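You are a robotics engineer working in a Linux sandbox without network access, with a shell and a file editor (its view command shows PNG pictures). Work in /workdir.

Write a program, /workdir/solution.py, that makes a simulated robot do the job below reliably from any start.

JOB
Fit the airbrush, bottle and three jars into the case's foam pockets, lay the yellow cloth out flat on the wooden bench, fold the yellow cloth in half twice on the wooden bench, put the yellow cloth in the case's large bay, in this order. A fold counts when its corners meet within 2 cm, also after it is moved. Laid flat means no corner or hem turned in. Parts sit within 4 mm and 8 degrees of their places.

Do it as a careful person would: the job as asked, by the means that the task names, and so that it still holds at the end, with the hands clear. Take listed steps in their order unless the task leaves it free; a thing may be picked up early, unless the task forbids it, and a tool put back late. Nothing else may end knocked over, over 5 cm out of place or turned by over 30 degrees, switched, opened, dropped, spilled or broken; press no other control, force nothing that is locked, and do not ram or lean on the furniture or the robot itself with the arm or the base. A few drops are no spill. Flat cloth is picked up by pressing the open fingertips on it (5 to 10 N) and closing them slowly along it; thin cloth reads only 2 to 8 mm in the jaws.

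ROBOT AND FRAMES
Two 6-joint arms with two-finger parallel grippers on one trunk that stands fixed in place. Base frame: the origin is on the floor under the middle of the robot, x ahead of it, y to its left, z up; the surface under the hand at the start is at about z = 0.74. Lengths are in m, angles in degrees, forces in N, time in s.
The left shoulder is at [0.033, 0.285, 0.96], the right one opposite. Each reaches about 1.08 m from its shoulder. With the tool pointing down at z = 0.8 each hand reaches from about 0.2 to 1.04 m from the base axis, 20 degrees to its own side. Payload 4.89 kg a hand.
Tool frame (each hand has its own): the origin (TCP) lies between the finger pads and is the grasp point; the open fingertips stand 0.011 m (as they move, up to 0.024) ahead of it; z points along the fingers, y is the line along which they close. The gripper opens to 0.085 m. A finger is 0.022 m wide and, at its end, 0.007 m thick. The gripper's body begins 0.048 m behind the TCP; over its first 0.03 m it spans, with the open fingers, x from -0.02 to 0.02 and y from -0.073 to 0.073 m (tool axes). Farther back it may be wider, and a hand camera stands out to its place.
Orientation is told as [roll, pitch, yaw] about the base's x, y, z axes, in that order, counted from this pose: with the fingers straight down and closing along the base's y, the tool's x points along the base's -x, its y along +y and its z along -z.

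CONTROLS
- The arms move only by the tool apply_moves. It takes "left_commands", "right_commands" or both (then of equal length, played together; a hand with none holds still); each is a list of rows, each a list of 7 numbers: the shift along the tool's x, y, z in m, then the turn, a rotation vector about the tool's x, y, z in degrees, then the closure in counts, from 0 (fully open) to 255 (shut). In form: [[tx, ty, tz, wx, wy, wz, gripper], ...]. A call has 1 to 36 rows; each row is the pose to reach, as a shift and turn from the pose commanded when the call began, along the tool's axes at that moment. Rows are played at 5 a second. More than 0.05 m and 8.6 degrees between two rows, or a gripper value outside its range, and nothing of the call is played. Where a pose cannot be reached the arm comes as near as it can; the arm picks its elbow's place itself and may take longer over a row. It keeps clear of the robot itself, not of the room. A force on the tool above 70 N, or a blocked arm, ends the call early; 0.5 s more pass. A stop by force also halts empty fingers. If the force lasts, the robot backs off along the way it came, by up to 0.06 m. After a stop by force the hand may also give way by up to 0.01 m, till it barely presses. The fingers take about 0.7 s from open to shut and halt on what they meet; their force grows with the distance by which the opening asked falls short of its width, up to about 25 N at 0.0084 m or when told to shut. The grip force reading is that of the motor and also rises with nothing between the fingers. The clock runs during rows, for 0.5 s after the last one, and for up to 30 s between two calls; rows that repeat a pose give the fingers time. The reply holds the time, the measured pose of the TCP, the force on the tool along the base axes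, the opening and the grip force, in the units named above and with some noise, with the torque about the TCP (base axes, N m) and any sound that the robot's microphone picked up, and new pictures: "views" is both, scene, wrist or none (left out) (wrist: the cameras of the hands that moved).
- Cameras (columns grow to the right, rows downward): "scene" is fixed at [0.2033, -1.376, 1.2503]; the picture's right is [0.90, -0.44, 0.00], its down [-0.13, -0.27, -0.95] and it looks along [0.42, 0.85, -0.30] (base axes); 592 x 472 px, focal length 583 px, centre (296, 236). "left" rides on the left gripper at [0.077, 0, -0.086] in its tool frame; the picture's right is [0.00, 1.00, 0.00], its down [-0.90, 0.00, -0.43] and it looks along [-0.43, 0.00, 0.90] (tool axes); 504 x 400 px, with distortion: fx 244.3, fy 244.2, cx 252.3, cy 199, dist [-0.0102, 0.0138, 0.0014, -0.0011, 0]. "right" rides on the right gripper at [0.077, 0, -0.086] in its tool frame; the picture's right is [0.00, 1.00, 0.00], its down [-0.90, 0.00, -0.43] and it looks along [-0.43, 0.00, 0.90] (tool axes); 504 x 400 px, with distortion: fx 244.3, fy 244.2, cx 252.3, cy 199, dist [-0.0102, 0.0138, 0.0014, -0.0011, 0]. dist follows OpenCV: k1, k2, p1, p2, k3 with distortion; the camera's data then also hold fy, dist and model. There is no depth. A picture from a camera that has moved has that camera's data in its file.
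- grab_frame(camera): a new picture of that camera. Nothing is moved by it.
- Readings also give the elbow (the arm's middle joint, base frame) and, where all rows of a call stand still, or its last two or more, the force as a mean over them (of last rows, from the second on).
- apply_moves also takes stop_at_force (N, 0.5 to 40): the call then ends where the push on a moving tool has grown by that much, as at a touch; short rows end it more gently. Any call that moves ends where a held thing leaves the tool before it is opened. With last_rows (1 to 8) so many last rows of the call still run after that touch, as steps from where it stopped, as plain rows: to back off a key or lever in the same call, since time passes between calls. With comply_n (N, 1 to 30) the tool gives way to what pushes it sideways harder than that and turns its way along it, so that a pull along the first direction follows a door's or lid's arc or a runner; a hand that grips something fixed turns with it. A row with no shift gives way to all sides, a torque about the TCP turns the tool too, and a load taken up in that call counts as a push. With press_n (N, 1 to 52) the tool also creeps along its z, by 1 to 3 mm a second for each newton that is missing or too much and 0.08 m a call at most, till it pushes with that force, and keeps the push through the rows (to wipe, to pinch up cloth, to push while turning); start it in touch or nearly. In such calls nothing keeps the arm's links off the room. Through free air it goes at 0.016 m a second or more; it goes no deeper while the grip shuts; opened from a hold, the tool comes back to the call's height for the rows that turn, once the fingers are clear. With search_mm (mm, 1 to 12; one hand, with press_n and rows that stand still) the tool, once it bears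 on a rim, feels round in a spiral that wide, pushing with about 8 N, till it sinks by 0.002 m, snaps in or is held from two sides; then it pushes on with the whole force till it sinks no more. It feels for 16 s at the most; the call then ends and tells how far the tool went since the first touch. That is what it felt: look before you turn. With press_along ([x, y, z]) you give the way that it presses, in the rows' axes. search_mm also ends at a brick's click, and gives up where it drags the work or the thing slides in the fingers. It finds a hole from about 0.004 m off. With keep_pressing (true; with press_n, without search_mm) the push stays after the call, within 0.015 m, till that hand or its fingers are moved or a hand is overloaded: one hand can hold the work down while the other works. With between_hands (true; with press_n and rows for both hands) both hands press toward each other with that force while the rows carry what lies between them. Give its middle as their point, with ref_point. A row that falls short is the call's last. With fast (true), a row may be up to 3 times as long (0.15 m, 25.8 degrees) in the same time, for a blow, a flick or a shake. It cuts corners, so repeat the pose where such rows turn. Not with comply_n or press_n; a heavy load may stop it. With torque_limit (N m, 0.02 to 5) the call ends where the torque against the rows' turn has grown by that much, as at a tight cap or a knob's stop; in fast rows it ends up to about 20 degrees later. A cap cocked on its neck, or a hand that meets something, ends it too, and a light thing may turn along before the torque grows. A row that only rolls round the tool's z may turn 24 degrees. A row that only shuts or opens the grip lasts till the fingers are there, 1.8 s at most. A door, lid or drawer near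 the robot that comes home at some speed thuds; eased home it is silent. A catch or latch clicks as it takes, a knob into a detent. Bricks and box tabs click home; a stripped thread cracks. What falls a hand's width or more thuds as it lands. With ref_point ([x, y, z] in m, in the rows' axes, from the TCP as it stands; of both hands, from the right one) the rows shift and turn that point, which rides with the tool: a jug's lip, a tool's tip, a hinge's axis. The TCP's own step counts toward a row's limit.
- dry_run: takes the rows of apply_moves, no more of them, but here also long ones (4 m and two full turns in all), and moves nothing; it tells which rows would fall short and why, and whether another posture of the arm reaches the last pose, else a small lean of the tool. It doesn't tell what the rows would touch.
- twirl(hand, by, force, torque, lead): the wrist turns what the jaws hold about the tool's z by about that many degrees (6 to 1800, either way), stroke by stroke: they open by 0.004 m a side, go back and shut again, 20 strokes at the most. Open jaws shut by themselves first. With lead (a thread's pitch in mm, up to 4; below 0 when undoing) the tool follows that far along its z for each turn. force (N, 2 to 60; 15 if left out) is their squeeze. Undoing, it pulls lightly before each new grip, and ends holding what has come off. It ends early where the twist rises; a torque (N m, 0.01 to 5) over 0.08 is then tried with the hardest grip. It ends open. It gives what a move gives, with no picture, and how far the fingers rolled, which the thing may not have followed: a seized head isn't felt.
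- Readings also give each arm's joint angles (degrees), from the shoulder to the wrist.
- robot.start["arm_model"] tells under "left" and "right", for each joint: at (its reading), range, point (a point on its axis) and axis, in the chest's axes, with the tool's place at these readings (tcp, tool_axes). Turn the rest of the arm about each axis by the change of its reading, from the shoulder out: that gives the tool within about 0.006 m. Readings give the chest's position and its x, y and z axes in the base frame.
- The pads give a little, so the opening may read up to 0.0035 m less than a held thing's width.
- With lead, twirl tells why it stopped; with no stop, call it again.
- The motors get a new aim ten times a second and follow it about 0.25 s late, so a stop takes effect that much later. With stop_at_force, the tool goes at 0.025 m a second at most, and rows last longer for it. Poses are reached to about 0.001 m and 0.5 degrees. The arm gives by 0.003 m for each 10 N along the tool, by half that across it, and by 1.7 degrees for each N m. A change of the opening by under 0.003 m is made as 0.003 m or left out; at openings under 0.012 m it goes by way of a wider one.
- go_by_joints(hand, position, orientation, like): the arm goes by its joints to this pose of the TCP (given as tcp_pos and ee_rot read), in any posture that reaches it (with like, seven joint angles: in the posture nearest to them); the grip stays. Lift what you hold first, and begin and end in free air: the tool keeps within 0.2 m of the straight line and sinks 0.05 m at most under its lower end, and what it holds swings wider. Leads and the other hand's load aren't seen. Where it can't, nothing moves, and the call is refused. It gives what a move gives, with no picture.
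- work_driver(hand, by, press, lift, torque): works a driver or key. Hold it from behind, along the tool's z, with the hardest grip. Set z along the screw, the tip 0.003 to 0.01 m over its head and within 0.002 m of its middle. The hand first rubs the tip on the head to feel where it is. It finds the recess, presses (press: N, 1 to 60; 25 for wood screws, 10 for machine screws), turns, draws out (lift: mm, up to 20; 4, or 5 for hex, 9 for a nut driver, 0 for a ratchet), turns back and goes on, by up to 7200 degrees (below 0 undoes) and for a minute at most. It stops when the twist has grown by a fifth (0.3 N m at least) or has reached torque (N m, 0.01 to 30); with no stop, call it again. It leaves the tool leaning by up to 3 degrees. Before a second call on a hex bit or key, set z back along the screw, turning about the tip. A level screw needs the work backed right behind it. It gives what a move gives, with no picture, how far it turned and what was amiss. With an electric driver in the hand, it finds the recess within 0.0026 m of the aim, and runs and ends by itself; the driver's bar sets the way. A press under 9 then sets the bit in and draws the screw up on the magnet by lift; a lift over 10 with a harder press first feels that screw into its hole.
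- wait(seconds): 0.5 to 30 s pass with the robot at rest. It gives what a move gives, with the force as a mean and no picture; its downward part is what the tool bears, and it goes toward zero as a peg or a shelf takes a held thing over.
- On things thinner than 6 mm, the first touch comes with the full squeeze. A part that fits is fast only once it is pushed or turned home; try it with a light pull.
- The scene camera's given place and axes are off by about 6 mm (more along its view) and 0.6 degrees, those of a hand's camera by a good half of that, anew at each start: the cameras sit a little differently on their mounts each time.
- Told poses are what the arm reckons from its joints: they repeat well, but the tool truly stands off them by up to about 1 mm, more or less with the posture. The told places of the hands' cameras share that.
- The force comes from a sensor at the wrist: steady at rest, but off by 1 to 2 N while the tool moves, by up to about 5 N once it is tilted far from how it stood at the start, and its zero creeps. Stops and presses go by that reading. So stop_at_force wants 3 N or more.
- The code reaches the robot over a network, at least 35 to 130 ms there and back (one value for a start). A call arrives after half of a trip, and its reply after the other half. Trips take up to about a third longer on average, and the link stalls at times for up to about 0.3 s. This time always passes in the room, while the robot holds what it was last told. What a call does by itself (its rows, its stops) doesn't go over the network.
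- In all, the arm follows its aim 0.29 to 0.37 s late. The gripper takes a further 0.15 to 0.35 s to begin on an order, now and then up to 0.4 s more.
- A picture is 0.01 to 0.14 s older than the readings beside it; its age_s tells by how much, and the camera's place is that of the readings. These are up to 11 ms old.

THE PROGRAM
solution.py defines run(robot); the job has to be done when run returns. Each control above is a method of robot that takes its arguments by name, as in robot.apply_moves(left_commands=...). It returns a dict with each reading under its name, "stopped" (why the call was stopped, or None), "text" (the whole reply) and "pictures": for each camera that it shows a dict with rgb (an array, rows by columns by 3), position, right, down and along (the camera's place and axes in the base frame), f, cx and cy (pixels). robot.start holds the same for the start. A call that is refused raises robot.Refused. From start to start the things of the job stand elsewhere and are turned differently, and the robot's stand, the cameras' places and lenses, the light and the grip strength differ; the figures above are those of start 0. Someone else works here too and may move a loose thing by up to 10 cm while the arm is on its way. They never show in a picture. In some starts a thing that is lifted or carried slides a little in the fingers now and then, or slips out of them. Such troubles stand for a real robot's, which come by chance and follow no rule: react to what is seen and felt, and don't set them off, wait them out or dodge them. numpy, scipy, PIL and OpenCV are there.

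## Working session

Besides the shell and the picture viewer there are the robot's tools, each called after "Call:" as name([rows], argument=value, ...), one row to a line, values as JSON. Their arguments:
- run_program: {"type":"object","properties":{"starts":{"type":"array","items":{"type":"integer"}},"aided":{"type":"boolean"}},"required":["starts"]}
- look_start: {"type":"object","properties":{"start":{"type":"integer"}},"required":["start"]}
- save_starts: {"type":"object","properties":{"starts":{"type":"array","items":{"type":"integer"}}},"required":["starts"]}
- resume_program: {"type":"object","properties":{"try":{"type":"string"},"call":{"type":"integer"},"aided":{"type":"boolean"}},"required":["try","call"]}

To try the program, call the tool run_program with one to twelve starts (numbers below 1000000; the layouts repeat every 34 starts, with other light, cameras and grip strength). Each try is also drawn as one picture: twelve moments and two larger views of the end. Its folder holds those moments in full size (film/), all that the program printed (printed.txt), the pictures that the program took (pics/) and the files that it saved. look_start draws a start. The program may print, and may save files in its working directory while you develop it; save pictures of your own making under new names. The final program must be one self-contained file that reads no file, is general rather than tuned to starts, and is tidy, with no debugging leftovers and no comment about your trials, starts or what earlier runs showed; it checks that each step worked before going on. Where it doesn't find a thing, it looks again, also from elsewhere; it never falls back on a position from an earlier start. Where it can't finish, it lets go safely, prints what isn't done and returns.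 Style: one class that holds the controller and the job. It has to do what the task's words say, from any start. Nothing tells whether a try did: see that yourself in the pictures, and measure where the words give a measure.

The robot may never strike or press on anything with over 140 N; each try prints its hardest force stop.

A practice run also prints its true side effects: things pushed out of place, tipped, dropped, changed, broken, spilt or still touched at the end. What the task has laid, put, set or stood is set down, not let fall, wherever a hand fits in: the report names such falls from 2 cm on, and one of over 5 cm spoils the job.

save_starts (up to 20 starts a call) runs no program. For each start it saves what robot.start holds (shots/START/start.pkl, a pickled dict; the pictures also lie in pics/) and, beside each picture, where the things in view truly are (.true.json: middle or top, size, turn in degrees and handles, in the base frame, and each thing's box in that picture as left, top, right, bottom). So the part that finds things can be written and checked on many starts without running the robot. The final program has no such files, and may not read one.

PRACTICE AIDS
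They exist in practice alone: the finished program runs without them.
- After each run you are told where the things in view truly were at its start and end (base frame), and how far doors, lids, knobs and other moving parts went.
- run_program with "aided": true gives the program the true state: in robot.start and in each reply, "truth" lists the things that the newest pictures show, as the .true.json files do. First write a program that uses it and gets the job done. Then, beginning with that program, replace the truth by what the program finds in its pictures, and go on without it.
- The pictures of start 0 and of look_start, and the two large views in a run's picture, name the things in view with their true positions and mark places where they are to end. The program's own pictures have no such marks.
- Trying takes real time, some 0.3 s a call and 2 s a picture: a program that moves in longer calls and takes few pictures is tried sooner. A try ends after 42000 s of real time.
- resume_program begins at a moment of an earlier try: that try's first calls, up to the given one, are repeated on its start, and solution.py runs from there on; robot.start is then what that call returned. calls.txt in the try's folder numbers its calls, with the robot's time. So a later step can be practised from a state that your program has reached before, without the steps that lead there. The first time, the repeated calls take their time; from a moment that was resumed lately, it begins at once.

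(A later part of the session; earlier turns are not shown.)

```bash
cd /workdir && cat src/00_head* && cat src/75_lay*
```

```text
"""Packs an airbrush kit into its case, then spreads, folds and stows the yellow cloth."""
import itertools
from types import SimpleNamespace as Record

import cv2
import numpy as np
from scipy import ndimage, optimize
from scipy.spatial.transform import Rotation

HANDS = ("left", "right")
OTHER = {"left": "right", "right": "left"}
UP = np.array([0.0, 0.0, 1.0])
TOOL_DOWN = np.diag([-1.0, 1.0, -1.0])
FULL_OPENING = 0.0853
CAMERA_PLACE = np.array([0.077, 0.0, -0.086])
HAND_BALLS = np.array([[0.08, 0, -0.095, 0.032], [0.05, 0, -0.125, 0.03], [0, 0.045, -0.06, 0.028],
                       [0, -0.045, -0.06, 0.028], [0, 0.035, -0.01, 0.022], [0, -0.035, -0.01, 0.022],
                       [0, 0, 0.005, 0.02]])
FINGER_REACH = 0.0238
CLEAR_HEIGHT = 0.15
# Straight pieces of the open gripper's outline as its own camera sees it: one half, tool axes, mm.
GRIPPER_EDGES = np.array([[9.1, -43.1, 9.0, 9.2, -47.8, 9.1], [-10.9, -42.4, -25.7, -10.9, -42.5, 8.4],
                          [-9.1, -42.9, 11.0, 5.4, -42.8, 11.0], [-11.0, -45.4, -27.0, -11.0, -42.3, -27.0],
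                          [17.2, -21.7, -58.7, 17.1, -29.1, -50.1], [11.0, -7.2, -49.7, 10.9, -13.6, -49.6],
                          [10.9, -0.6, -51.6, 10.6, -6.0, -50.0], [7.7, -55.1, -9.7, 7.7, -55.1, -24.6],
                          [8.4, -58.4, -32.6, 7.9, -65.3, -34.6]]).reshape(-1, 2, 3) / 1000

BENCH_SIZE = (0.79, 1.19)
BOARD_SIZE = (0.2, 0.24, 0.008)
MAP_STEP, SHAPE_STEP = 0.004, 0.0015
SURVEY_STOPS, SURVEY_HEIGHT = [(0.4, 0.36, -0.16), (0.56, 0.3, -0.24), (0.72, 0.36, -0.16)], 0.33

# The case in its own axes: the origin under its middle, the large bay toward +y.
CASE_SIZE = (0.2386, 0.3426, 0.0315)
BAY_MIDDLE, BAY_SIZE = np.array([0.0, 0.066, 0.004]), (0.232, 0.204)
FOAM_TOP, POCKET_FLOOR = 0.0245, 0.0135
ROUND_POCKETS = [(0.0838, -0.0677, 0.0199), (0.0239, -0.0657, 0.0164), (-0.0319, -0.0657, 0.0164), (-0.0877, -0.0657, 0.0164)]
AIRBRUSH_POCKET = np.array([
    (-81.7, -138), (-81.7, -121.2), (-52.7, -121.2), (-52.7, -95.8), (-33.1, -95.8), (-33.1, -121.2), (-18.6, -121.2),
    (-18.6, -111.4), (-7, -111.4), (-7, -121.2), (3.1, -121.2), (3.1, -103.7), (30.8, -103.7), (30.8, -121.2),
    (71.8, -121.2), (71.8, -138), (30.8, -138), (30.8, -155.5), (3.1, -155.5), (3.1, -138), (-3, -138), (-3, -163.5),
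    (-22.9, -163.5), (-22.9, -138)]) / 1000

CASE_SHARE = 0.32
PACK_STEPS = 26

CLOTH_SIDE = 0.33
HANG_HEIGHT = 0.52
HOLDS_CLOTH = 0.0007
CLOTH_STEPS, STRICT_STEPS = 36, 16
PINCH = 0.05
HEM_IN, SIDE_IN, FOLD_IN = 0.014, 0.016, 0.022
# Scooping up the edge of folded cloth: how far in the inner finger pins it, the jaws' opening, how high that finger stands
# over the outer one, the greatest lean, the push, and the least opening at which the jaws hold all layers.
TWO_LAYERS = Record(inset=0.036, opening=0.044, thick=0.002, lean=12, force=10, held=0.0037)
FOUR_LAYERS = Record(inset=0.064, opening=0.074, thick=0.0033, lean=7, force=11, held=0.0055)
LAYING_LEAN = 25
MOST_PUSH = 0.038


class Trouble(Exception):
    """A step that can't be done."""


def unit(v):
    v = np.asarray(v, float)
    return v / max(np.linalg.norm(v), 1e-12)


def norm(v):
    return float(np.linalg.norm(v))


def wrap(degrees):
    return (degrees + 180.0) % 360.0 - 180.0


def turn(axis, degrees):
    return Rotation.from_rotvec(unit(axis) * degrees, degrees=True).as_matrix()


def tool(roll=0.0, pitch=0.0, yaw=0.0):
    """Tool axes (as columns) for an orientation as the robot tells it."""
    return Rotation.from_euler("xyz", [roll, pitch, yaw], degrees=True).as_matrix() @ TOOL_DOWN


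def heading(v):
    return float(np.degrees(np.arctan2(v[1], v[0])))


def toward(degrees):
    return np.array([np.cos(np.radians(degrees)), np.sin(np.radians(degrees)), 0.0])


def at_height(p, z):
    return np.array([p[0], p[1], z], float)


def finger_reach(opening):
    """How far the fingertips stand ahead of the TCP."""
    return float(np.interp(opening, [0, 0.02, 0.04, 0.055, 0.07, FULL_OPENING], [FINGER_REACH, 0.0237, 0.0225, 0.0202, 0.0165, 0.011]))


def angle_about(axis, a, b):
    """Angle from a to b round the axis."""
    a, b = a - axis * (a @ axis), b - axis * (b @ axis)
    return float(np.degrees(np.arctan2(axis @ np.cross(a, b), a @ b)))


def gap_between(balls, others):
    return float(np.min(np.linalg.norm(balls[:, None, :3] - others[None, :, :3], axis=2) - balls[:, 3:] - others[:, 3]))


def box_at(middle, yaw, size, top, rounding=0.0):
    return Record(middle=at_height(middle, 0), yaw=yaw, half=np.array(size[:2]) / 2 - rounding, top=top, rounding=rounding)


def outside(box, points):
    """Level distance of points from an upright box, below zero inside it."""
    local = np.abs((np.asarray(points)[..., :2] - box.middle[:2]) @ turn(UP, box.yaw)[:2, :2]) - box.half
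    return np.linalg.norm(np.maximum(local, 0), axis=-1) + np.minimum(local.max(axis=-1), 0) - box.rounding


def placed(frame, pose):
    """A pose that is given in a frame's axes, in the axes that the frame is given in."""
    return frame[0] + frame[1] @ pose[0], frame[1] @ pose[1]


def relative(frame, pose):
    return frame[1].T @ (pose[0] - frame[0]), frame[1].T @ pose[1]


def backed(pose, distance):
    """A tool pose, drawn back along the fingers."""
    return pose[0] - distance * pose[1][:, 2], pose[1]


def lifted(pose, height):
    return pose[0] + height * UP, pose[1]


def per_hand(steps):
    """Each hand's list of poses, from steps that have a pose for every hand."""
    return {hand: [step[hand] for step in steps] for hand in steps[0]}


def degrees_between(a, b):
    return float(np.degrees(np.arccos(np.clip(unit(a) @ unit(b), -1, 1))))


    # ------------------------------------------------------------------ pinching and laying

    def footing(self, place, R, opening):
        """The pose in which jaws that come down at a place meet something, and how far a fingertip is off the ground then."""
        swept = [(x, y, finger_reach(opening)) for x in (-0.011, 0, 0.011) for y in np.linspace(-opening / 2, opening / 2, 11)]
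        points = at_height(place, 0) + np.vstack([finger_points(opening), swept]) @ R.T
        boxes = [box for name, box in self.boxes.items() if name not in ("case", "shirt")] + case_boxes(self.case)
        z = max(self.top - points[:, 2].min(), *((box.top - points[:, 2])[outside(box, points) < 0.003].max(initial=0) for box in boxes))
        fingertips = place + np.outer([1, -1], R[:, 1]) * (opening + 0.007) / 2
        return (at_height(place, z), R), z - finger_reach(opening) - self.ground(fingertips).min()

    def grip_choices(self, places, opening, uneven=0.001):
        """Poses for hands that close along given directions at given places, the roomiest first."""
        found = []
        for flips in itertools.product((-90, 90), repeat=len(places)):
            feet = {hand: self.footing(p, tool(yaw=heading(closing) + flip), opening) for (hand, (p, closing)), flip in zip(places.items(), flips)}
            if all(off < uneven for _, off in feet.values()):
                grips = {hand: pose for hand, (pose, _) in feet.items()}
                between = self.apart(self.others_parked(grips))
                if min(between, *(self.room(hand, *lifted(grips[hand], z), margin=2.0) for hand in grips for z in (0, 0.13))) > 0.004:
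                    roll = sum(max(abs(self.posture(hand, *grips[hand]).joints[5]) - 100, 0) for hand in grips)
                    found.append((min(between, 0.1) - 0.001 * roll, grips))
        return [grips for _, grips in sorted(found, key=lambda entry: -entry[0])]

    def stands(self, places, out, opening):
        """Ways for the hands to stand with one pad at each place and the other farther out; each as places and upright axes."""
        return [{hand: (places[hand], R) for hand, (_, R) in grips.items()}
                for grips in self.grip_choices({hand: (p + opening / 2 * out, out) for hand, p in places.items()}, opening)]

    def edge_poses(self, stands, out, height, lean, opening=0.0):
        """The poses of hands that lean toward out, their inner pads' ends so high over their stands."""
        return {hand: on_edge(at_height(p, self.ground(p) + height), R, out, lean, opening) for hand, (p, R) in stands.items()}

    def press(self, hands, force):
        self.play({hand: [self.pose(hand)] * 6 for hand in hands}, press_n=force)

    def touch_down(self, grips, opening, force):
        """Sets open fingertips on the cloth."""
        self.come({hand: lifted(pose, 0.025) for hand, pose in grips.items()}, opening)
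        self.move({hand: [lifted(pose, 0.006)] for hand, pose in grips.items()}, speed=0.025, stop_at_force=6)
        self.press(grips, force)

    def rub(self, shifts, openings, force, rows):
        """Takes the jaws from one opening to another and each hand along by its shift, with the fingertips pressed down all the while."""
        shares = np.clip(np.arange(rows + 2) / rows, 0, 1)
        widths = np.interp(shares, [0, 1], openings)
        ways = [(t, finger_reach(openings[0]) - finger_reach(width)) for t, width in zip(shares, widths)]
        self.play({hand: [backed((self.pose(hand)[0] + t * shift, self.pose(hand)[1]), -sink) for t, sink in ways[:1] + ways[:-1]]
                   for hand, shift in shifts.items()}, {hand: [self.counts(width) for width in widths] for hand in shifts}, press_n=force)

    def pinch(self, grips, opening, force=8):
        """Pinches the lying cloth and lifts it a little; False where a hand has got none."""
        self.touch_down(grips, opening, force)
        self.rub(dict.fromkeys(grips, 0.0), (opening, 0.0), force, 10)
        self.shift(list(grips), 0.025 * UP, speed=0.06)
        return all(HOLDS_CLOTH < self.opening(hand) < 0.014 for hand in grips)

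    def scoop(self, stands, out, layers):
        """One finger pins the folded cloth while the other comes in along the bench under its edge; False where layers are left behind."""
        widths = np.interp(np.arange(12), [0, 10], [layers.opening, 0])
        leans = np.minimum(np.degrees(np.arcsin(layers.thick / (widths + 0.007))), layers.lean)
        steps = [self.edge_poses(stands, out, layers.thick, lean, width) for lean, width in zip(leans, widths)]
        self.touch_down(steps[0], layers.opening, layers.force)
        self.play({hand: [(step[hand][0] + self.pose(hand)[0] - steps[0][hand][0], step[hand][1]) for step in steps[:1] + steps[:-1]] for hand in stands},
                  {hand: [self.counts(width) for width in widths] for hand in stands}, press_n=layers.force)
        self.shift(list(stands), 0.02 * UP, speed=0.06)
        return min(map(self.opening, stands)) > layers.held

    def iron(self, stands, out, layers):
        """One finger pins the cloth while the other strokes it flat toward its edge."""
        wide = min(layers.opening + 0.018, 0.082)
        self.touch_down(self.edge_poses(stands, out, 0.004, 0), 0.0, 6)
        self.rub(dict.fromkeys(stands, wide / 2 * out), (0.0, wide), 6, 8)
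        self.rise(stands)

    def unscoop(self, stands, out, layers):
        """Undoes a scoop that went wrong."""
        self.through([self.edge_poses(stands, out, 0.011, LAYING_LEAN)], speed=0.05)
        self.release(stands, out, 0.05)
        self.iron(moved(stands, -0.014 * out), out, layers)

    def land(self, hands, back=0.0):
        """Lowers shut fingers onto the cloth that they hold, moving back over the last of the way."""
        ways = {}
        for hand in hands:
            p, R = self.pose(hand)
            z = self.ground(p, 0.012) + FINGER_REACH + 0.005
            ways[hand] = [(at_height(p, min(p[2], z + 0.026)), R), (at_height(p + back, z), R)]
        self.move(ways, speed=0.05)

    def unpinch(self, hands):
        """Undoes a pinch that went wrong."""
        self.land(hands)
        self.press(hands, 5)
        self.rub(dict.fromkeys(hands, 0.0), (0.0, PINCH), 5, 4)
        self.rise(hands)

    def smooth_out(self, out):
        """Sets the held hem down and strokes it toward out, so that it isn't left turned in."""
        self.land(HANDS, -0.025 * out)
        self.press(HANDS, 6)
        self.rub(dict.fromkeys(HANDS, 0.076 * out), (0.0, 0.062), 6, 11)
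        self.rise(HANDS)

    def release(self, hands, out, opening=0.044):
        """Lets the laid cloth go, the hands moving toward out so that the fingers behind don't rub over it."""
        share = np.linspace(0, 1, 5)[[1, 2, 3, 4, 4]]
        self.play({hand: [(self.pose(hand)[0] + t * opening / 2 * out, self.pose(hand)[1]) for t in share] for hand in hands},
                  {hand: [self.counts(min(1.5 * t, 1) * opening) for t in share] for hand in hands})
        self.rise(hands)

    @staticmethod
    def in_frame(poses, facing):
        """Poses as seen from their middle, looking in a direction."""
        frame, middle = turn(UP, facing), np.mean([p for p, _ in poses.values()], axis=0)
        return {hand: (frame.T @ (p - middle) * [1, 1, 0], frame.T @ R) for hand, (p, R) in poses.items()}

    def drag_way(self, lay):
        """Waypoints that lay down cloth hanging so deep under the fingers, trailing as they move out to their end."""
        frame, depth, touch = turn(UP, lay.out), lay.depth, lay.depth + FINGER_REACH
        steps = [(-depth - lay.slide, touch + 0.03, lay.lean), (-depth - lay.slide + 0.005, touch + 0.012, lay.lean),
                 (-depth, touch - 0.02, lay.lean), (-0.02, lay.height + 0.008, 0), (0.0, lay.height, 0)]
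        return {hand: [(at_height(lay.end + frame @ (p + [x, 0, 0]), self.ground(lay.end + frame @ p, 0.015) + z),
                        frame @ turn([0, 1, 0], lean) @ R) for x, z, lean in steps] for hand, (p, R) in lay.hold.items()}

    def plan_lay(self, holds, outline, depth, final=True, slide=0.07, height=0.032, course=0, suits=bool):
        """Finds where to lay the cloth so that it suits what follows; or None.

        Each way to hold it gives the hands' poses and the heading in which it may be dragged from them. The outline is
        seen from the hands' middle, looking that way. Unless the lay is final, the cloth may lie on the board."""
        grid, found = self.bench_grid(0.0125), []
        off_all, off_tall, off_tall_on_way = self.free_map(), self.free_map(0.02), self.free_map(0.02, edge=False)
        for (grips, facing), out in itertools.product(holds, range(-180, 180, 10)):
            hold, frame, ends = self.in_frame(grips, facing), turn(UP, out), grid
            if abs(wrap(out - facing)) > 125 or (len(hold) == 2 and unit(frame @ hold["left"][0])[1] < -0.01):
                continue
            for hand, (p, _) in hold.items():
                ends = ends[self.within_reach(hand, ends + frame @ (p + [0.05, 0, 0]), 0.31, 0.9)
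                            & self.within_reach(hand, ends + frame @ (p - [depth + slide, 0, 0]), 0.3, 0.92)]
            lying = ends[:, None] + outline @ frame.T
            clear = off_all(lying).min(axis=1)
            gap = np.minimum(clear if final else off_tall(lying).min(axis=1), off_tall_on_way(lying - slide * toward(out)).min(axis=1) + 0.03)
            merit = (np.minimum(gap, 0.04) + 0.1 * np.minimum(clear, 0.08)
                     - (0.008 + course / 3000) * abs(np.sin(np.radians(out - course))) - 4e-5 * abs(wrap(out - facing))
                     - 0.03 * np.linalg.norm(lying.mean(axis=1)[:, :2] - [0.62, 0], axis=1))
            found += [(merit[k] - 1e-4 * lean, Record(grips=grips, hold=hold, end=ends[k], out=out, swing=wrap(out - facing), gap=gap[k], depth=depth,
                                                      slide=slide, height=height, lean=lean))
                      for k in np.argsort(-merit)[:15:3] for lean in (0, 22)]
        return next((lay for _, lay in sorted(found, key=lambda entry: -entry[0])[:120] if self.can_lay(lay) and suits(lay)), None)

    def can_lay(self, lay):
        rows = {hand: [lifted(lay.grips[hand], 0.03), *points, lifted((points[-1][0] + 0.05 * toward(lay.out), points[-1][1]), 0.12)]
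                for hand, points in self.drag_way(lay).items()}
        return self.leeway({hand: rows.get(hand, [self.park(hand)] * 7) for hand in HANDS}) > 0.006

    def plan_spread(self, holds, depth):
        """Where to lay the cloth out by two corners, with room to stroke its hem forward and to tug it back."""
        return self.plan_lay(holds, oblong(depth + 0.04, depth + 0.15, CLOTH_SIDE), depth, slide=0.05, height=0.07)

    def carry_to(self, goals):
        """Carries the cloth to where the hands are at their goals, turning two hands as one."""
        if len(goals) == 1:
            return self.move({hand: [goal] for hand, goal in goals.items()}, speed=0.13, turn_speed=30)
        start = {hand: self.pose(hand) for hand in HANDS}
        middles = [(poses["left"][0] + poses["right"][0]) / 2 for poses in (start, goals)]
        lines = [poses["left"][0] - poses["right"][0] for poses in (start, goals)]
        swing = wrap(heading(lines[1]) - heading(lines[0]))
        ways = {hand: Rotation.from_matrix(start[hand][1].T @ turn(UP, -swing) @ goals[hand][1]).as_rotvec() for hand in HANDS}
        targets = {hand: [] for hand in HANDS}
        for t in np.linspace(0, 1, 2 + int(abs(swing) / 15))[1:]:
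            line = toward(heading(lines[0]) + t * swing) * (norm(lines[0]) + t * (norm(lines[1]) - norm(lines[0])))
            for hand in HANDS:
                targets[hand].append((middles[0] + t * (middles[1] - middles[0]) + self.side(hand) * line / 2,
                                      turn(UP, t * swing) @ start[hand][1] @ Rotation.from_rotvec(t * ways[hand]).as_matrix()))
        return self.move(targets, speed=0.16, turn_speed=34)

    def drag(self, lay):
        """Lays the hanging cloth down."""
        points = self.drag_way(lay)
        self.carry_to({hand: way[0] for hand, way in points.items()})
        self.cloth_at = lay.end - lay.depth / 2 * toward(lay.out)
        self.keep_hold(points)
        self.move({hand: way[1:] for hand, way in points.items()}, speed=0.11)
        self.keep_hold(points)
```

```bash
cd /workdir && cat src/09_shape.py src/10_class.py src/20_arm.py src/30_motion.py
```

```text
def yellowness(view):
    """How much of each pixel the yellow cloth fills, from 0 to 1."""
    mask, pale = yellow(view) & view.seen, 1 - np.exp(view.blue)
    if mask.sum() < 100:
        return np.zeros(mask.shape)
    return np.maximum(np.clip(pale / np.median(pale[mask]), 0, 1) * grown(mask, 2), ~grown(~mask, 2))


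def cloth_shape(views, z, around, reach=0.33):
    """The cloth's outline on a level, near a place; None where the views don't show it.

    The rim's points are in order; those that border on what is hidden aren't sure."""
    grid = np.stack(np.mgrid[-reach:reach:SHAPE_STEP, -reach:reach:SHAPE_STEP, 0:1], axis=-1)[:, :, 0] + at_height(around, 0)
    level = from_above(views, yellowness, z, grid)
    found = patches(np.nan_to_num(level) > 0.5, 0.001 / SHAPE_STEP ** 2)
    if not found:
        return None
    mask = ndimage.binary_fill_holes(found[0])
    column, row = max(cv2.findContours(mask.astype(np.uint8), cv2.RETR_EXTERNAL, cv2.CHAIN_APPROX_NONE)[0], key=len)[:, 0].T
    hidden = grown(np.pad(np.isnan(level), 1, constant_values=True), 3)[1:-1, 1:-1]
    rim = ndimage.gaussian_filter1d(grid[row, column], 0.8, axis=0, mode="wrap")
    return Record(rim=rim, sure=~hidden[row, column], inner=grid[mask], middle=grid[mask].mean(axis=0), area=mask.sum() * SHAPE_STEP ** 2,
                  shade=lambda points: np.log(from_above(views, lambda view: view.light, z, points)))


def tips(shape):
    """The outline's pointed places: each with its direction, its angle, and how straight its two sides are."""
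    rim, count = shape.rim, len(shape.rim)
    near, far = (int(length / SHAPE_STEP / 1.1) for length in (0.008, 0.04))
    before, after = np.roll(rim, far, axis=0) - rim, np.roll(rim, -far, axis=0) - rim
    bulge = np.cross(before, after)[:, 2] * np.sign(np.cross(rim - shape.middle, before)[:, 2].sum())
    angle = np.degrees(np.arctan2(bulge, (before * after).sum(axis=1))) % 360 + 1e-6 * np.arange(count)
    found = []
    for k in np.flatnonzero((angle < 135) & (angle == ndimage.minimum_filter1d(angle, 2 * far + 1, mode="wrap")) & shape.sure):
        sides = [rim[(k + way * np.arange(near, far + near)) % count] for way in (-1, 1)]
        ways = [unit(side[-4:].mean(axis=0) - side[:4].mean(axis=0)) for side in sides]
        crooked = max(np.abs(np.cross(side - side.mean(axis=0), way)[:, 2]).max() for side, way in zip(sides, ways))
        crossing = meet([side.mean(axis=0) for side in sides], ways)[0]
        blunt = float(np.linalg.norm(rim - crossing, axis=1).min())
        found.append(Record(p=crossing if blunt < 0.008 else rim[k], out=-unit(ways[0] + ways[1]), angle=degrees_between(*ways),
                            flaw=blunt + 2 * crooked))
    return found


def bounds(shape):
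    """The rectangle that the outline follows best: its middle, axes and size, and how far the outline strays from it."""
    points = shape.rim[shape.sure]
    middle, size, yaw = cv2.minAreaRect((1000 * shape.rim[:, :2]).astype(np.float32))
    box = lambda x: box_at(x[:2], x[2], x[3:], 0)
    x = optimize.least_squares(lambda x: outside(box(x), points), [*np.divide(middle, 1000), yaw, *np.divide(size, 1000)],
                               loss="soft_l1", f_scale=0.001, x_scale=[1, 1, 300, 1, 1]).x
    axes, strays = turn(UP, x[2]), outside(box(x), points)
    corners = at_height(x, 0) + np.array([(1, 1, 0), (-1, 1, 0), (-1, -1, 0), (1, -1, 0)]) * [x[3], x[4], 0] / 2 @ axes.T
    return Record(middle=at_height(x, 0), axes=axes, size=x[3:] + SHAPE_STEP, corners=corners, excess=float(strays.max()), lack=float(-strays.min()),
                  blunt=np.linalg.norm(points - corners[:, None], axis=2).min(axis=1))


def nearest_side(box, way):
    """The direction from a rectangle's middle to the side that lies most that way, and how far off that side is."""
    k = int(np.argmax(np.abs(way @ box.axes[:, :2])))
    return box.axes[:, k] * np.sign(way @ box.axes[:, k]), box.size[k] / 2


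def hanging_tip(views, rise):
    """The lowest corner of hanging cloth, from views all round in axes whose z points down; None where they don't show it.

    Gives its length, the place to take it so far above its tip, and the level direction in which it lies there."""
    masks = [(patches(yellow(view) & view.seen, 1500) or [None])[0] for view in views]
    if any(mask is None for mask in masks):
        return None
    sights = [rays(view, np.argwhere(mask)[:, ::-1]) for view, mask in zip(views, masks)]
    origins = np.array([view.origin for view in views])
    lowest = np.array([unit(d[d[:, 2] > d[:, 2].max() - 0.005].mean(axis=0)) for d in sights])
    misses = lambda p: np.linalg.norm(np.cross(p - origins, lowest), axis=1)
    groups = [list(group) for size in (2, 3, 4) for group in itertools.combinations(range(len(views)), size)]
    tip = min((meet(origins[group], lowest[group])[0] for group in groups), key=lambda p: np.minimum(misses(p), 0.009).sum() + 0.1 * misses(p).sum())
    across, middles, widths = [], [], []
    for origin, d in zip(origins, sights):
        ahead = unit((tip - origin) * [1, 1, 0])
        points = origin + d * ((tip - origin) @ ahead / (d @ ahead))[:, None] - tip
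        across.append(np.cross(UP, ahead))
        band = np.append(points[(np.abs(points[:, 2] + rise) < 0.002) & (np.abs(points @ across[-1]) < 0.06)] @ across[-1], 0)
        middles.append((band.max() + band.min()) / 2)
        widths.append(np.ptp(band))
    x, y, _ = np.transpose(across)
    _, even, odd = np.linalg.lstsq(np.c_[np.ones(len(x)), x * x - y * y, 2 * x * y], np.square(widths), rcond=None)[0]
    return Record(length=tip[2], grip=tip + np.linalg.lstsq(across, middles, rcond=None)[0] - rise * UP,
                  along=toward(heading([even, odd]) / 2), miss=float(np.sort(misses(tip))[-2]))


def roughness(tip):
    return tip.flaw + 2e-4 * abs(tip.angle - 90)


def sides(shape):
    """The outline's sides from corner to corner, each with how far it is from being one whole, flat hem."""
    found = []
    for a, b in itertools.combinations(tips(shape), 2):
        length, line = norm(a.p - b.p), unit(b.p - a.p)
        if 0.25 < length < 0.36 and 55 < degrees_between(a.out, b.out) < 125:
            inward = np.cross(UP, line) * np.sign(np.cross(UP, line) @ (shape.middle - a.p))
            along, inside = ((shape.rim - a.p) @ np.transpose([line, inward])).T
            bow = np.abs(inside[(np.abs(along - length / 2) < length / 2 - 0.03) & (inside < 0.07)]).max(initial=0)
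            band = a.p + np.moveaxis(np.mgrid[0.008:length - 0.008:0.003, 0.006:0.045:0.003], 0, -1) @ [line, inward]
            steps = np.abs(np.diff(ndimage.gaussian_filter(shape.shade(band), [2, 0.6]), axis=1))
            ruffle = np.nan_to_num(steps, nan=0.02).max(axis=1).mean()
            fault = (max(abs(length - 0.334) - 0.004, 0) + 0.3 * max(ruffle - 0.017, 0) + 0.3 * max(bow - 0.004, 0)
                     + sum(max(tip.flaw - 0.006, 0) + 4e-4 * max(abs(tip.angle - 90) - 4, 0) for tip in (a, b)))
            found.append(Record(ends=(a, b), middle=(a.p + b.p) / 2, inward=inward, length=length, fault=fault))
    return found


def halfway(shape, point, way):
    """The point midway between the two hems that a line through a point crosses."""
    near = shape.rim[np.abs((shape.rim - point) @ np.cross(UP, way)) < 0.012]
    offsets = (near - point) @ way
    return point + way * (np.median(offsets[offsets > 0]) + np.median(offsets[offsets < 0])) / 2


def neat(shape, folds, slack):
    """Whether the outline is that of the cloth lying flat, or folded so many times; slack widens what is let pass."""
    box = bounds(shape)
    off = np.sort(box.size) / (CLOTH_SIDE * np.array([(1, 1), (0.5, 1), (0.5, 0.5)][folds]) + 0.004) - 1
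    if folds:
        return bool(off.max() < 0.042 * slack and off.min() > -0.052 * slack and max(box.excess, box.lack) < 0.014 * slack)
    return bool(np.abs(off).max() < 0.035 * slack and max(box.excess, box.lack) < 0.008 * slack and box.blunt.max() < 0.011 * slack)


def rim_of(corners):
    """Points round a level polygon."""
    corners = np.c_[corners, np.zeros(len(corners))]
    return np.vstack([corners, along_lines(np.stack([corners, np.roll(corners, -1, axis=0)], axis=1), 0.03)[0]])


def oblong(behind, length, width):
    return rim_of([(-behind, width / 2), (-behind, -width / 2), (length - behind, -width / 2), (length - behind, width / 2)])


def squared(pose, line):
    """A pose turned about the vertical, the shorter way, till its jaws close square to a line."""
    return pose[0], turn(UP, wrap(2 * (heading(line) - heading(pose[1][:, 0]))) / 2) @ pose[1]


def moved(stands, shift):
    return {hand: (p + shift, R) for hand, (p, R) in stands.items()}


def on_edge(edge, R, out, lean, opening=0.0):
    """The pose of a hand that is leaned toward out, with the end of its other side's pad at edge."""
    axes = turn(np.cross(UP, out), lean) @ R
    return edge - axes @ [0, -np.sign(R[:, 1] @ out) * opening / 2, finger_reach(opening)], axes


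class Job:
    """The robot's controller and the job that it does."""

    def __init__(self, robot):
        self.robot = robot
        self.reading = dict(robot.start)
        self.closure = {hand: 0 for hand in HANDS}
        self.mount = {camera: np.zeros(6) for camera in HANDS + ("scene",)}
        self.wood = {}
        self.top = 0.74
        self.bench = Record(near=-9.0, far=9.0, right=-9.0, left=9.0)
        self.boxes = {}
        self.heap = None
        self.case = None
        self.parts = []
        self.packed = set()
        self.held_width = 0.0
        self.homes = {}
        self.cloth_at = None
        self.bitten = []
        self.holding = None
        self.led = np.zeros(3)
        self.tugs = 2
        self.arms = {}
        for hand in HANDS:
            self.measure_arm(hand)

    # ------------------------------------------------------------------ arm geometry

    def measure_arm(self, hand):
        model = self.robot.start["arm_model"][hand]
        chest = np.array(self.robot.start["chest position"])
        real = [0, 1, 3, 4, 5, 6]
        point = np.array(model["point"])[real] + chest
        axis = np.array(model["axis"])[real]
        tcp, axes = np.array(model["tcp"]) + chest, np.array(model["tool_axes"]).T
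        across = unit(axis[1] * [1, 1, 0])
        ahead = np.cross(across, UP)
        in_plane = lambda v: np.hypot(v @ ahead, v[2])
        arm = Record(base=point[0], side=float((point[4] - point[0]) @ across),
                     upper=in_plane(point[2] - point[1]), fore=in_plane(point[3] - point[2]),
                     wrist=abs((point[5] - point[4]) @ axis[4]), hand=float((tcp - point[4]) @ axes[:, 2]),
                     limits=np.array(model["range"])[real], zero=np.zeros(6),
                     sign=np.sign([axis[0][2], 1, 1, axis[3] @ across, axis[4] @ ahead, axis[5] @ axes[:, 2]]))
        self.arms[hand] = arm
        arm.zero = np.array(model["at"])[real] - self.posture(hand, tcp, axes, wrapped=False).joints

    def posture(self, hand, p, R, wrapped=True):
        """Elbow-up joint angles and link ends for a tool pose; None where it is out of reach."""
        arm = self.arms[hand]
        z = R[:, 2]
        centre = p - arm.hand * z
        span = norm((centre - arm.base)[:2])
        if span < abs(arm.side) + 0.08:
            return None
        swing = heading(centre - arm.base) - np.degrees(np.arcsin(arm.side / span))
        ahead, across = toward(swing), toward(swing + 90)
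        link = unit(np.cross(z, across))
        wrist = centre - arm.wrist * link - arm.side * across
        out, rise = (wrist - arm.base) @ ahead, wrist[2] - arm.base[2]
        cos_bend = (out ** 2 + rise ** 2 - arm.upper ** 2 - arm.fore ** 2) / (2 * arm.upper * arm.fore)
        if abs(cos_bend) > 1:
            return None
        bend = np.arccos(cos_bend)
        lift = np.arctan2(rise, out) + np.arctan2(arm.fore * np.sin(bend), arm.upper + arm.fore * cos_bend)
        elbow = arm.base + arm.upper * (np.cos(lift) * ahead + np.sin(lift) * UP)
        dip = angle_about(across, ahead, link) + np.degrees(lift - bend)
        joints = arm.zero + arm.sign * [swing, -np.degrees(lift), np.degrees(bend), dip,
                                        angle_about(link, np.cross(across, link), z),
                                        angle_about(z, link, -R[:, 0])]
        if wrapped:
            middle = arm.limits.mean(axis=1)
            joints = middle + wrap(joints - middle)
        return Record(joints=joints, elbow=elbow, wrist=wrist, knuckle=centre - arm.wrist * link, centre=centre,
                      across=across, link=link)

    def outline(self, hand, p, R, margin=4.0):
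        """The arm at a pose as balls (x, y, z, radius), from the shoulder out; None where the pose is awkward."""
        arm, q = self.arms[hand], self.posture(hand, p, R)
        if q is None or np.any(q.joints < arm.limits[:, 0] + margin) or np.any(q.joints > arm.limits[:, 1] - margin):
            return None
        if q.joints[2] < 2 + 3 * margin or abs(q.joints[4] - 90) > 72:
            return None
        side, z = arm.side * q.across, R[:, 2]
        links = [(arm.base + side, q.elbow + side, 0.06, 5), (q.elbow, q.wrist, 0.055, 7),
                 (q.wrist, q.knuckle, 0.05, 3), (q.knuckle - 0.015 * q.link, q.centre, 0.048, 3),
                 (q.centre - 0.015 * z, p - 0.09 * z, 0.047, 5)]
        balls = [np.c_[np.linspace(a, b, count), np.full(count, radius)] for a, b, radius, count in links]
        return np.vstack(balls + [np.c_[p + HAND_BALLS[:, :3] @ R.T, HAND_BALLS[:, 3]]])

    def room(self, hand, p, R, margin=4.0):
        """Clearance of the arm from the bench, what stands on it, the walls and the robot; -1 if out of reach."""
        balls = self.outline(hand, p, R, margin)
        if balls is None:
            return -1.0
        x, y, z, radius = balls[8:-3].T
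        gaps = [z - self.top, np.maximum(x - 0.17, z - 0.9), self.bench.left - y, self.bench.far - x]
        gaps += [np.hypot(np.maximum(outside(box, balls[8:-3]), 0), np.maximum(z - box.top, 0)) for box in self.boxes.values()]
        upper_arm, wrist = balls[:4], balls[15:]
        return float(min(np.min(np.array(gaps) - radius), gap_between(upper_arm, wrist)))

    def apart(self, poses):
        """Clearance between the two arms; a hand that isn't named stays where it is."""
        balls = [self.outline(hand, *poses.get(hand, self.pose(hand)), margin=-2.0) for hand in HANDS]
        return -1.0 if balls[0] is None or balls[1] is None else gap_between(*balls)

    def within_arms(self, poses):
        """The poses, shifted toward the robot or away from it by as little as it takes to give the arms room."""
        tries = (moved(poses, [shift, 0, 0]) for shift in sorted(np.arange(-0.2, 0.1, 0.02), key=abs))
        return next((tried for tried in tries if min(self.room(hand, *tried[hand]) for hand in tried) > 0.005), poses)

    def leeway(self, rows):
        """The least clearance of any kind along planned rows; -1 where a wrist would have to unwind."""
        total = len(next(iter(rows.values())))
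        least, rolls = 1.0, None
        for k in sorted({*range(0, total, 1 + total // 12), total - 1}):
            poses = {hand: rows[hand][k] for hand in rows}
            least = min(least, self.apart(poses), *(self.room(hand, *poses[hand], margin=2.0) for hand in poses))
            if least <= -1:
                break
            before, rolls = rolls, np.array([self.posture(hand, *poses[hand]).joints[5] for hand in poses])
            if before is not None and np.abs(rolls - before).max() > 180:
                return -1.0
        return least

    # ------------------------------------------------------------------ motion

    def pose(self, hand):
        return np.array(self.reading[hand + "_tcp_pos"], float), tool(*self.reading[hand + "_ee_rot"])

    def opening(self, hand):
        return float(self.reading[hand + "_gripper_width"])

    def force(self, hand):
        return np.array(self.reading[hand + "_ft_force"], float)

    def between(self, hand, start, end):
        """The straight way from one pose to another, rolling the wrist the way that its range allows."""
        (p0, R0), (p1, R1) = start, end
        local = R0.T @ R1
        axis = np.cross(UP, local[:, 2])
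        swing = unit(axis) * np.degrees(np.arctan2(norm(axis), local[2, 2]))
        twist = heading((Rotation.from_rotvec(-swing, degrees=True).as_matrix() @ local)[:, 0])
        place = lambda t, roll: (p0 + t * (p1 - p0),
                                 R0 @ Rotation.from_rotvec(t * swing, degrees=True).as_matrix() @ turn(UP, t * roll))
        postures = [self.posture(hand, *place(t, twist)) for t in np.linspace(0, 1, 9)]
        rolls = np.array([q.joints[5] for q in postures if q is not None])
        if len(rolls) > 1:
            extra = (rolls[-1] - rolls[0]) - wrap(np.diff(rolls)).sum()
            twist += 360.0 * round(extra / 360.0) * self.arms[hand].sign[5]
        return (lambda t: place(t, twist)), norm(p1 - p0), norm(swing), abs(twist)

    def plan(self, targets, speed, turn_speed=38.0):
        """Poses, row by row, that take the hands through their waypoints together, easing in and out."""
        legs = {}
        for hand, points in targets.items():
            points = [self.pose(hand)] + list(points)
            legs[hand] = [self.between(hand, a, b) for a, b in zip(points, points[1:])]
        count = max(len(leg) for leg in legs.values())
        lasts = [max(max(leg[k][1] / speed, np.hypot(leg[k][2], leg[k][3]) / turn_speed, 1e-4)
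                     for leg in legs.values() if k < len(leg)) for k in range(count)]
        ends = np.concatenate([[0], np.cumsum(lasts)])
        steps = int(np.ceil(ends[-1] * 5))
        pace = np.array([0.5] + [1.0] * (steps - 1) + [0.5, 0.15]) if steps > 1 else np.array([0.8, 0.2])
        rows = {hand: [] for hand in targets}
        for moment in np.cumsum(pace) / pace.sum() * ends[-1]:
            k = int(min(np.searchsorted(ends, moment, side="right") - 1, count - 1))
            for hand, leg in legs.items():
                rows[hand].append(leg[k][0](min((moment - ends[k]) / lasts[k], 1.0)) if k < len(leg) else leg[-1][0](1.0))
        return rows

    def play(self, poses, closures=None, **options):
        """Plays rows of absolute poses; True where all of them were played."""
        total = len(next(iter(poses.values())))
        calls = int(np.ceil(total / 36))
        origin = {hand: self.pose(hand) for hand in poses}
        for chunk in np.array_split(np.arange(total), calls):
            commands = {}
            for hand, rows in poses.items():
                p0, R0 = origin[hand]
                grips = (closures or {}).get(hand) or [self.closure[hand]] * total
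                commands[hand + "_commands"] = [
                    [*map(float, R0.T @ (rows[k][0] - p0)),
                     *map(float, Rotation.from_matrix(R0.T @ rows[k][1]).as_rotvec(degrees=True)), int(grips[k])]
                    for k in chunk]
                origin[hand] = rows[chunk[-1]]
                self.closure[hand] = int(grips[chunk[-1]])
            reply = self.robot.apply_moves(**commands, **options)
            self.reading.update(reply)
            if reply["stopped"] or "out of reach" in reply["text"]:
                return False
        return True

    def move(self, targets, speed=0.22, opening=None, turn_speed=38.0, **options):
        """Takes each hand in targets through its list of poses; the jaws go to the opening on the way."""
        if opening is not None:
            for hand in targets:
                self.closure[hand] = self.counts(opening)
        return self.play(self.plan(targets, speed, turn_speed), **options)

    def through(self, steps, **options):
        """Takes the hands through steps, each of which has a pose for every one of them."""
        return self.move(per_hand(steps), **options)

    def hurry(self, targets, **options):
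        """A brisk move, for empty hands in free air."""
        return self.move(targets, speed=0.38, turn_speed=70.0, fast=True, **options)

    def travel(self, goals, brisk=False, **options):
        """Takes the hands to their goals by the first of a few ways that keeps clear of everything."""
        raised = lambda pose, z: (at_height(pose[0], max(pose[0][2], self.top + z)), pose[1])
        ways = [[{hand: [goal] for hand, goal in goals.items()}]]
        for z in (0.18, 0.3):
            ways.append([{hand: [raised(self.pose(hand), z), raised(goal, z), goal] for hand, goal in goals.items()}])
        ways.append([{hand: [raised(self.pose(hand), 0.18), self.park(hand), raised(goal, 0.18), goal]
                      for hand, goal in goals.items()}])
        best = None
        for way in ways:
            least = self.leeway(self.plan(way[0], 0.22))
            if best is None or least > best[0] + 0.003:
                best = (least, way[0])
            if least > 0.012:
                break
        return self.hurry(best[1], **options) if brisk else self.move(best[1], **options)

    def park(self, hand):
        x, y, yaw = {"left": (0.42, 0.42, -45), "right": (0.4, -0.56, 20)}[hand]
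        return np.array([x, y, self.top + 0.28]), tool(yaw=yaw)

    @staticmethod
    def side(hand):
        return 1 if hand == "left" else -1

    def idle(self):
        return [hand for hand in HANDS if hand != self.holding]

    def others_parked(self, poses):
        """The poses, and the parking place for an idle hand that has none."""
        return {**{hand: self.park(hand) for hand in self.idle()}, **poses}

    def come(self, poses, opening):
        """Brings empty hands to their poses from above."""
        self.rise(self.idle())
        self.closure.update({hand: self.counts(opening) for hand in poses})
        over = {hand: (at_height(p, max(p[2], self.top + CLEAR_HEIGHT)), R) for hand, (p, R) in poses.items()}
        self.travel(self.others_parked(over), brisk=True)
        if any(over[hand][0][2] > poses[hand][0][2] + 0.001 for hand in poses):
            self.move({hand: [pose] for hand, pose in poses.items()}, speed=0.09)

    def rise(self, hands):
        """Takes hands straight up, till they are clear of all that is on the bench."""
        low = [hand for hand in hands if self.pose(hand)[0][2] < self.top + CLEAR_HEIGHT - 0.005]
        if low:
            self.move({hand: [(at_height(self.pose(hand)[0], self.top + CLEAR_HEIGHT), self.pose(hand)[1])] for hand in low}, speed=0.15)

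    def go(self, hand, p=None, R=None, **options):
        here, axes = self.pose(hand)
        return self.move({hand: [(here if p is None else np.asarray(p, float), axes if R is None else R)]}, **options)

    def shift(self, hands, by, **options):
        return self.move({hand: [(self.pose(hand)[0] + by, self.pose(hand)[1])] for hand in hands}, **options)

    @staticmethod
    def counts(opening):
        return int(round(np.clip(255 * (1 - opening / FULL_OPENING), 0, 255)))

    def jaws(self, hands, opening, rows=1, **options):
        """Takes the jaws to an opening, over so many rows."""
        closures = {hand: [round(c) for c in np.linspace(self.closure[hand], self.counts(opening), rows + 1)[1:]]
                    for hand in hands}
        return self.play({hand: [self.pose(hand)] * rows for hand in hands}, closures, **options)

    def put_down(self):
        """Sets down whatever the hands hold, where they are, and takes them clear."""
        hands = [hand for hand in HANDS if self.closure[hand] == 255 and self.opening(hand) > HOLDS_CLOTH]
        down_to = lambda z: {hand: [(at_height(self.pose(hand)[0], min(self.pose(hand)[0][2], self.top + z)), self.pose(hand)[1])] for hand in hands}
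        if hands:
            self.move(down_to(0.17), speed=0.12)
            self.move(down_to(FINGER_REACH + 0.004), speed=0.025, stop_at_force=5)
            self.jaws(hands, max(map(self.opening, hands)) + 0.025, rows=3)
        self.holding = None
        self.rise(HANDS)

    def rest(self, seconds=0.5):
        self.reading.update(self.robot.wait(seconds=seconds))
```

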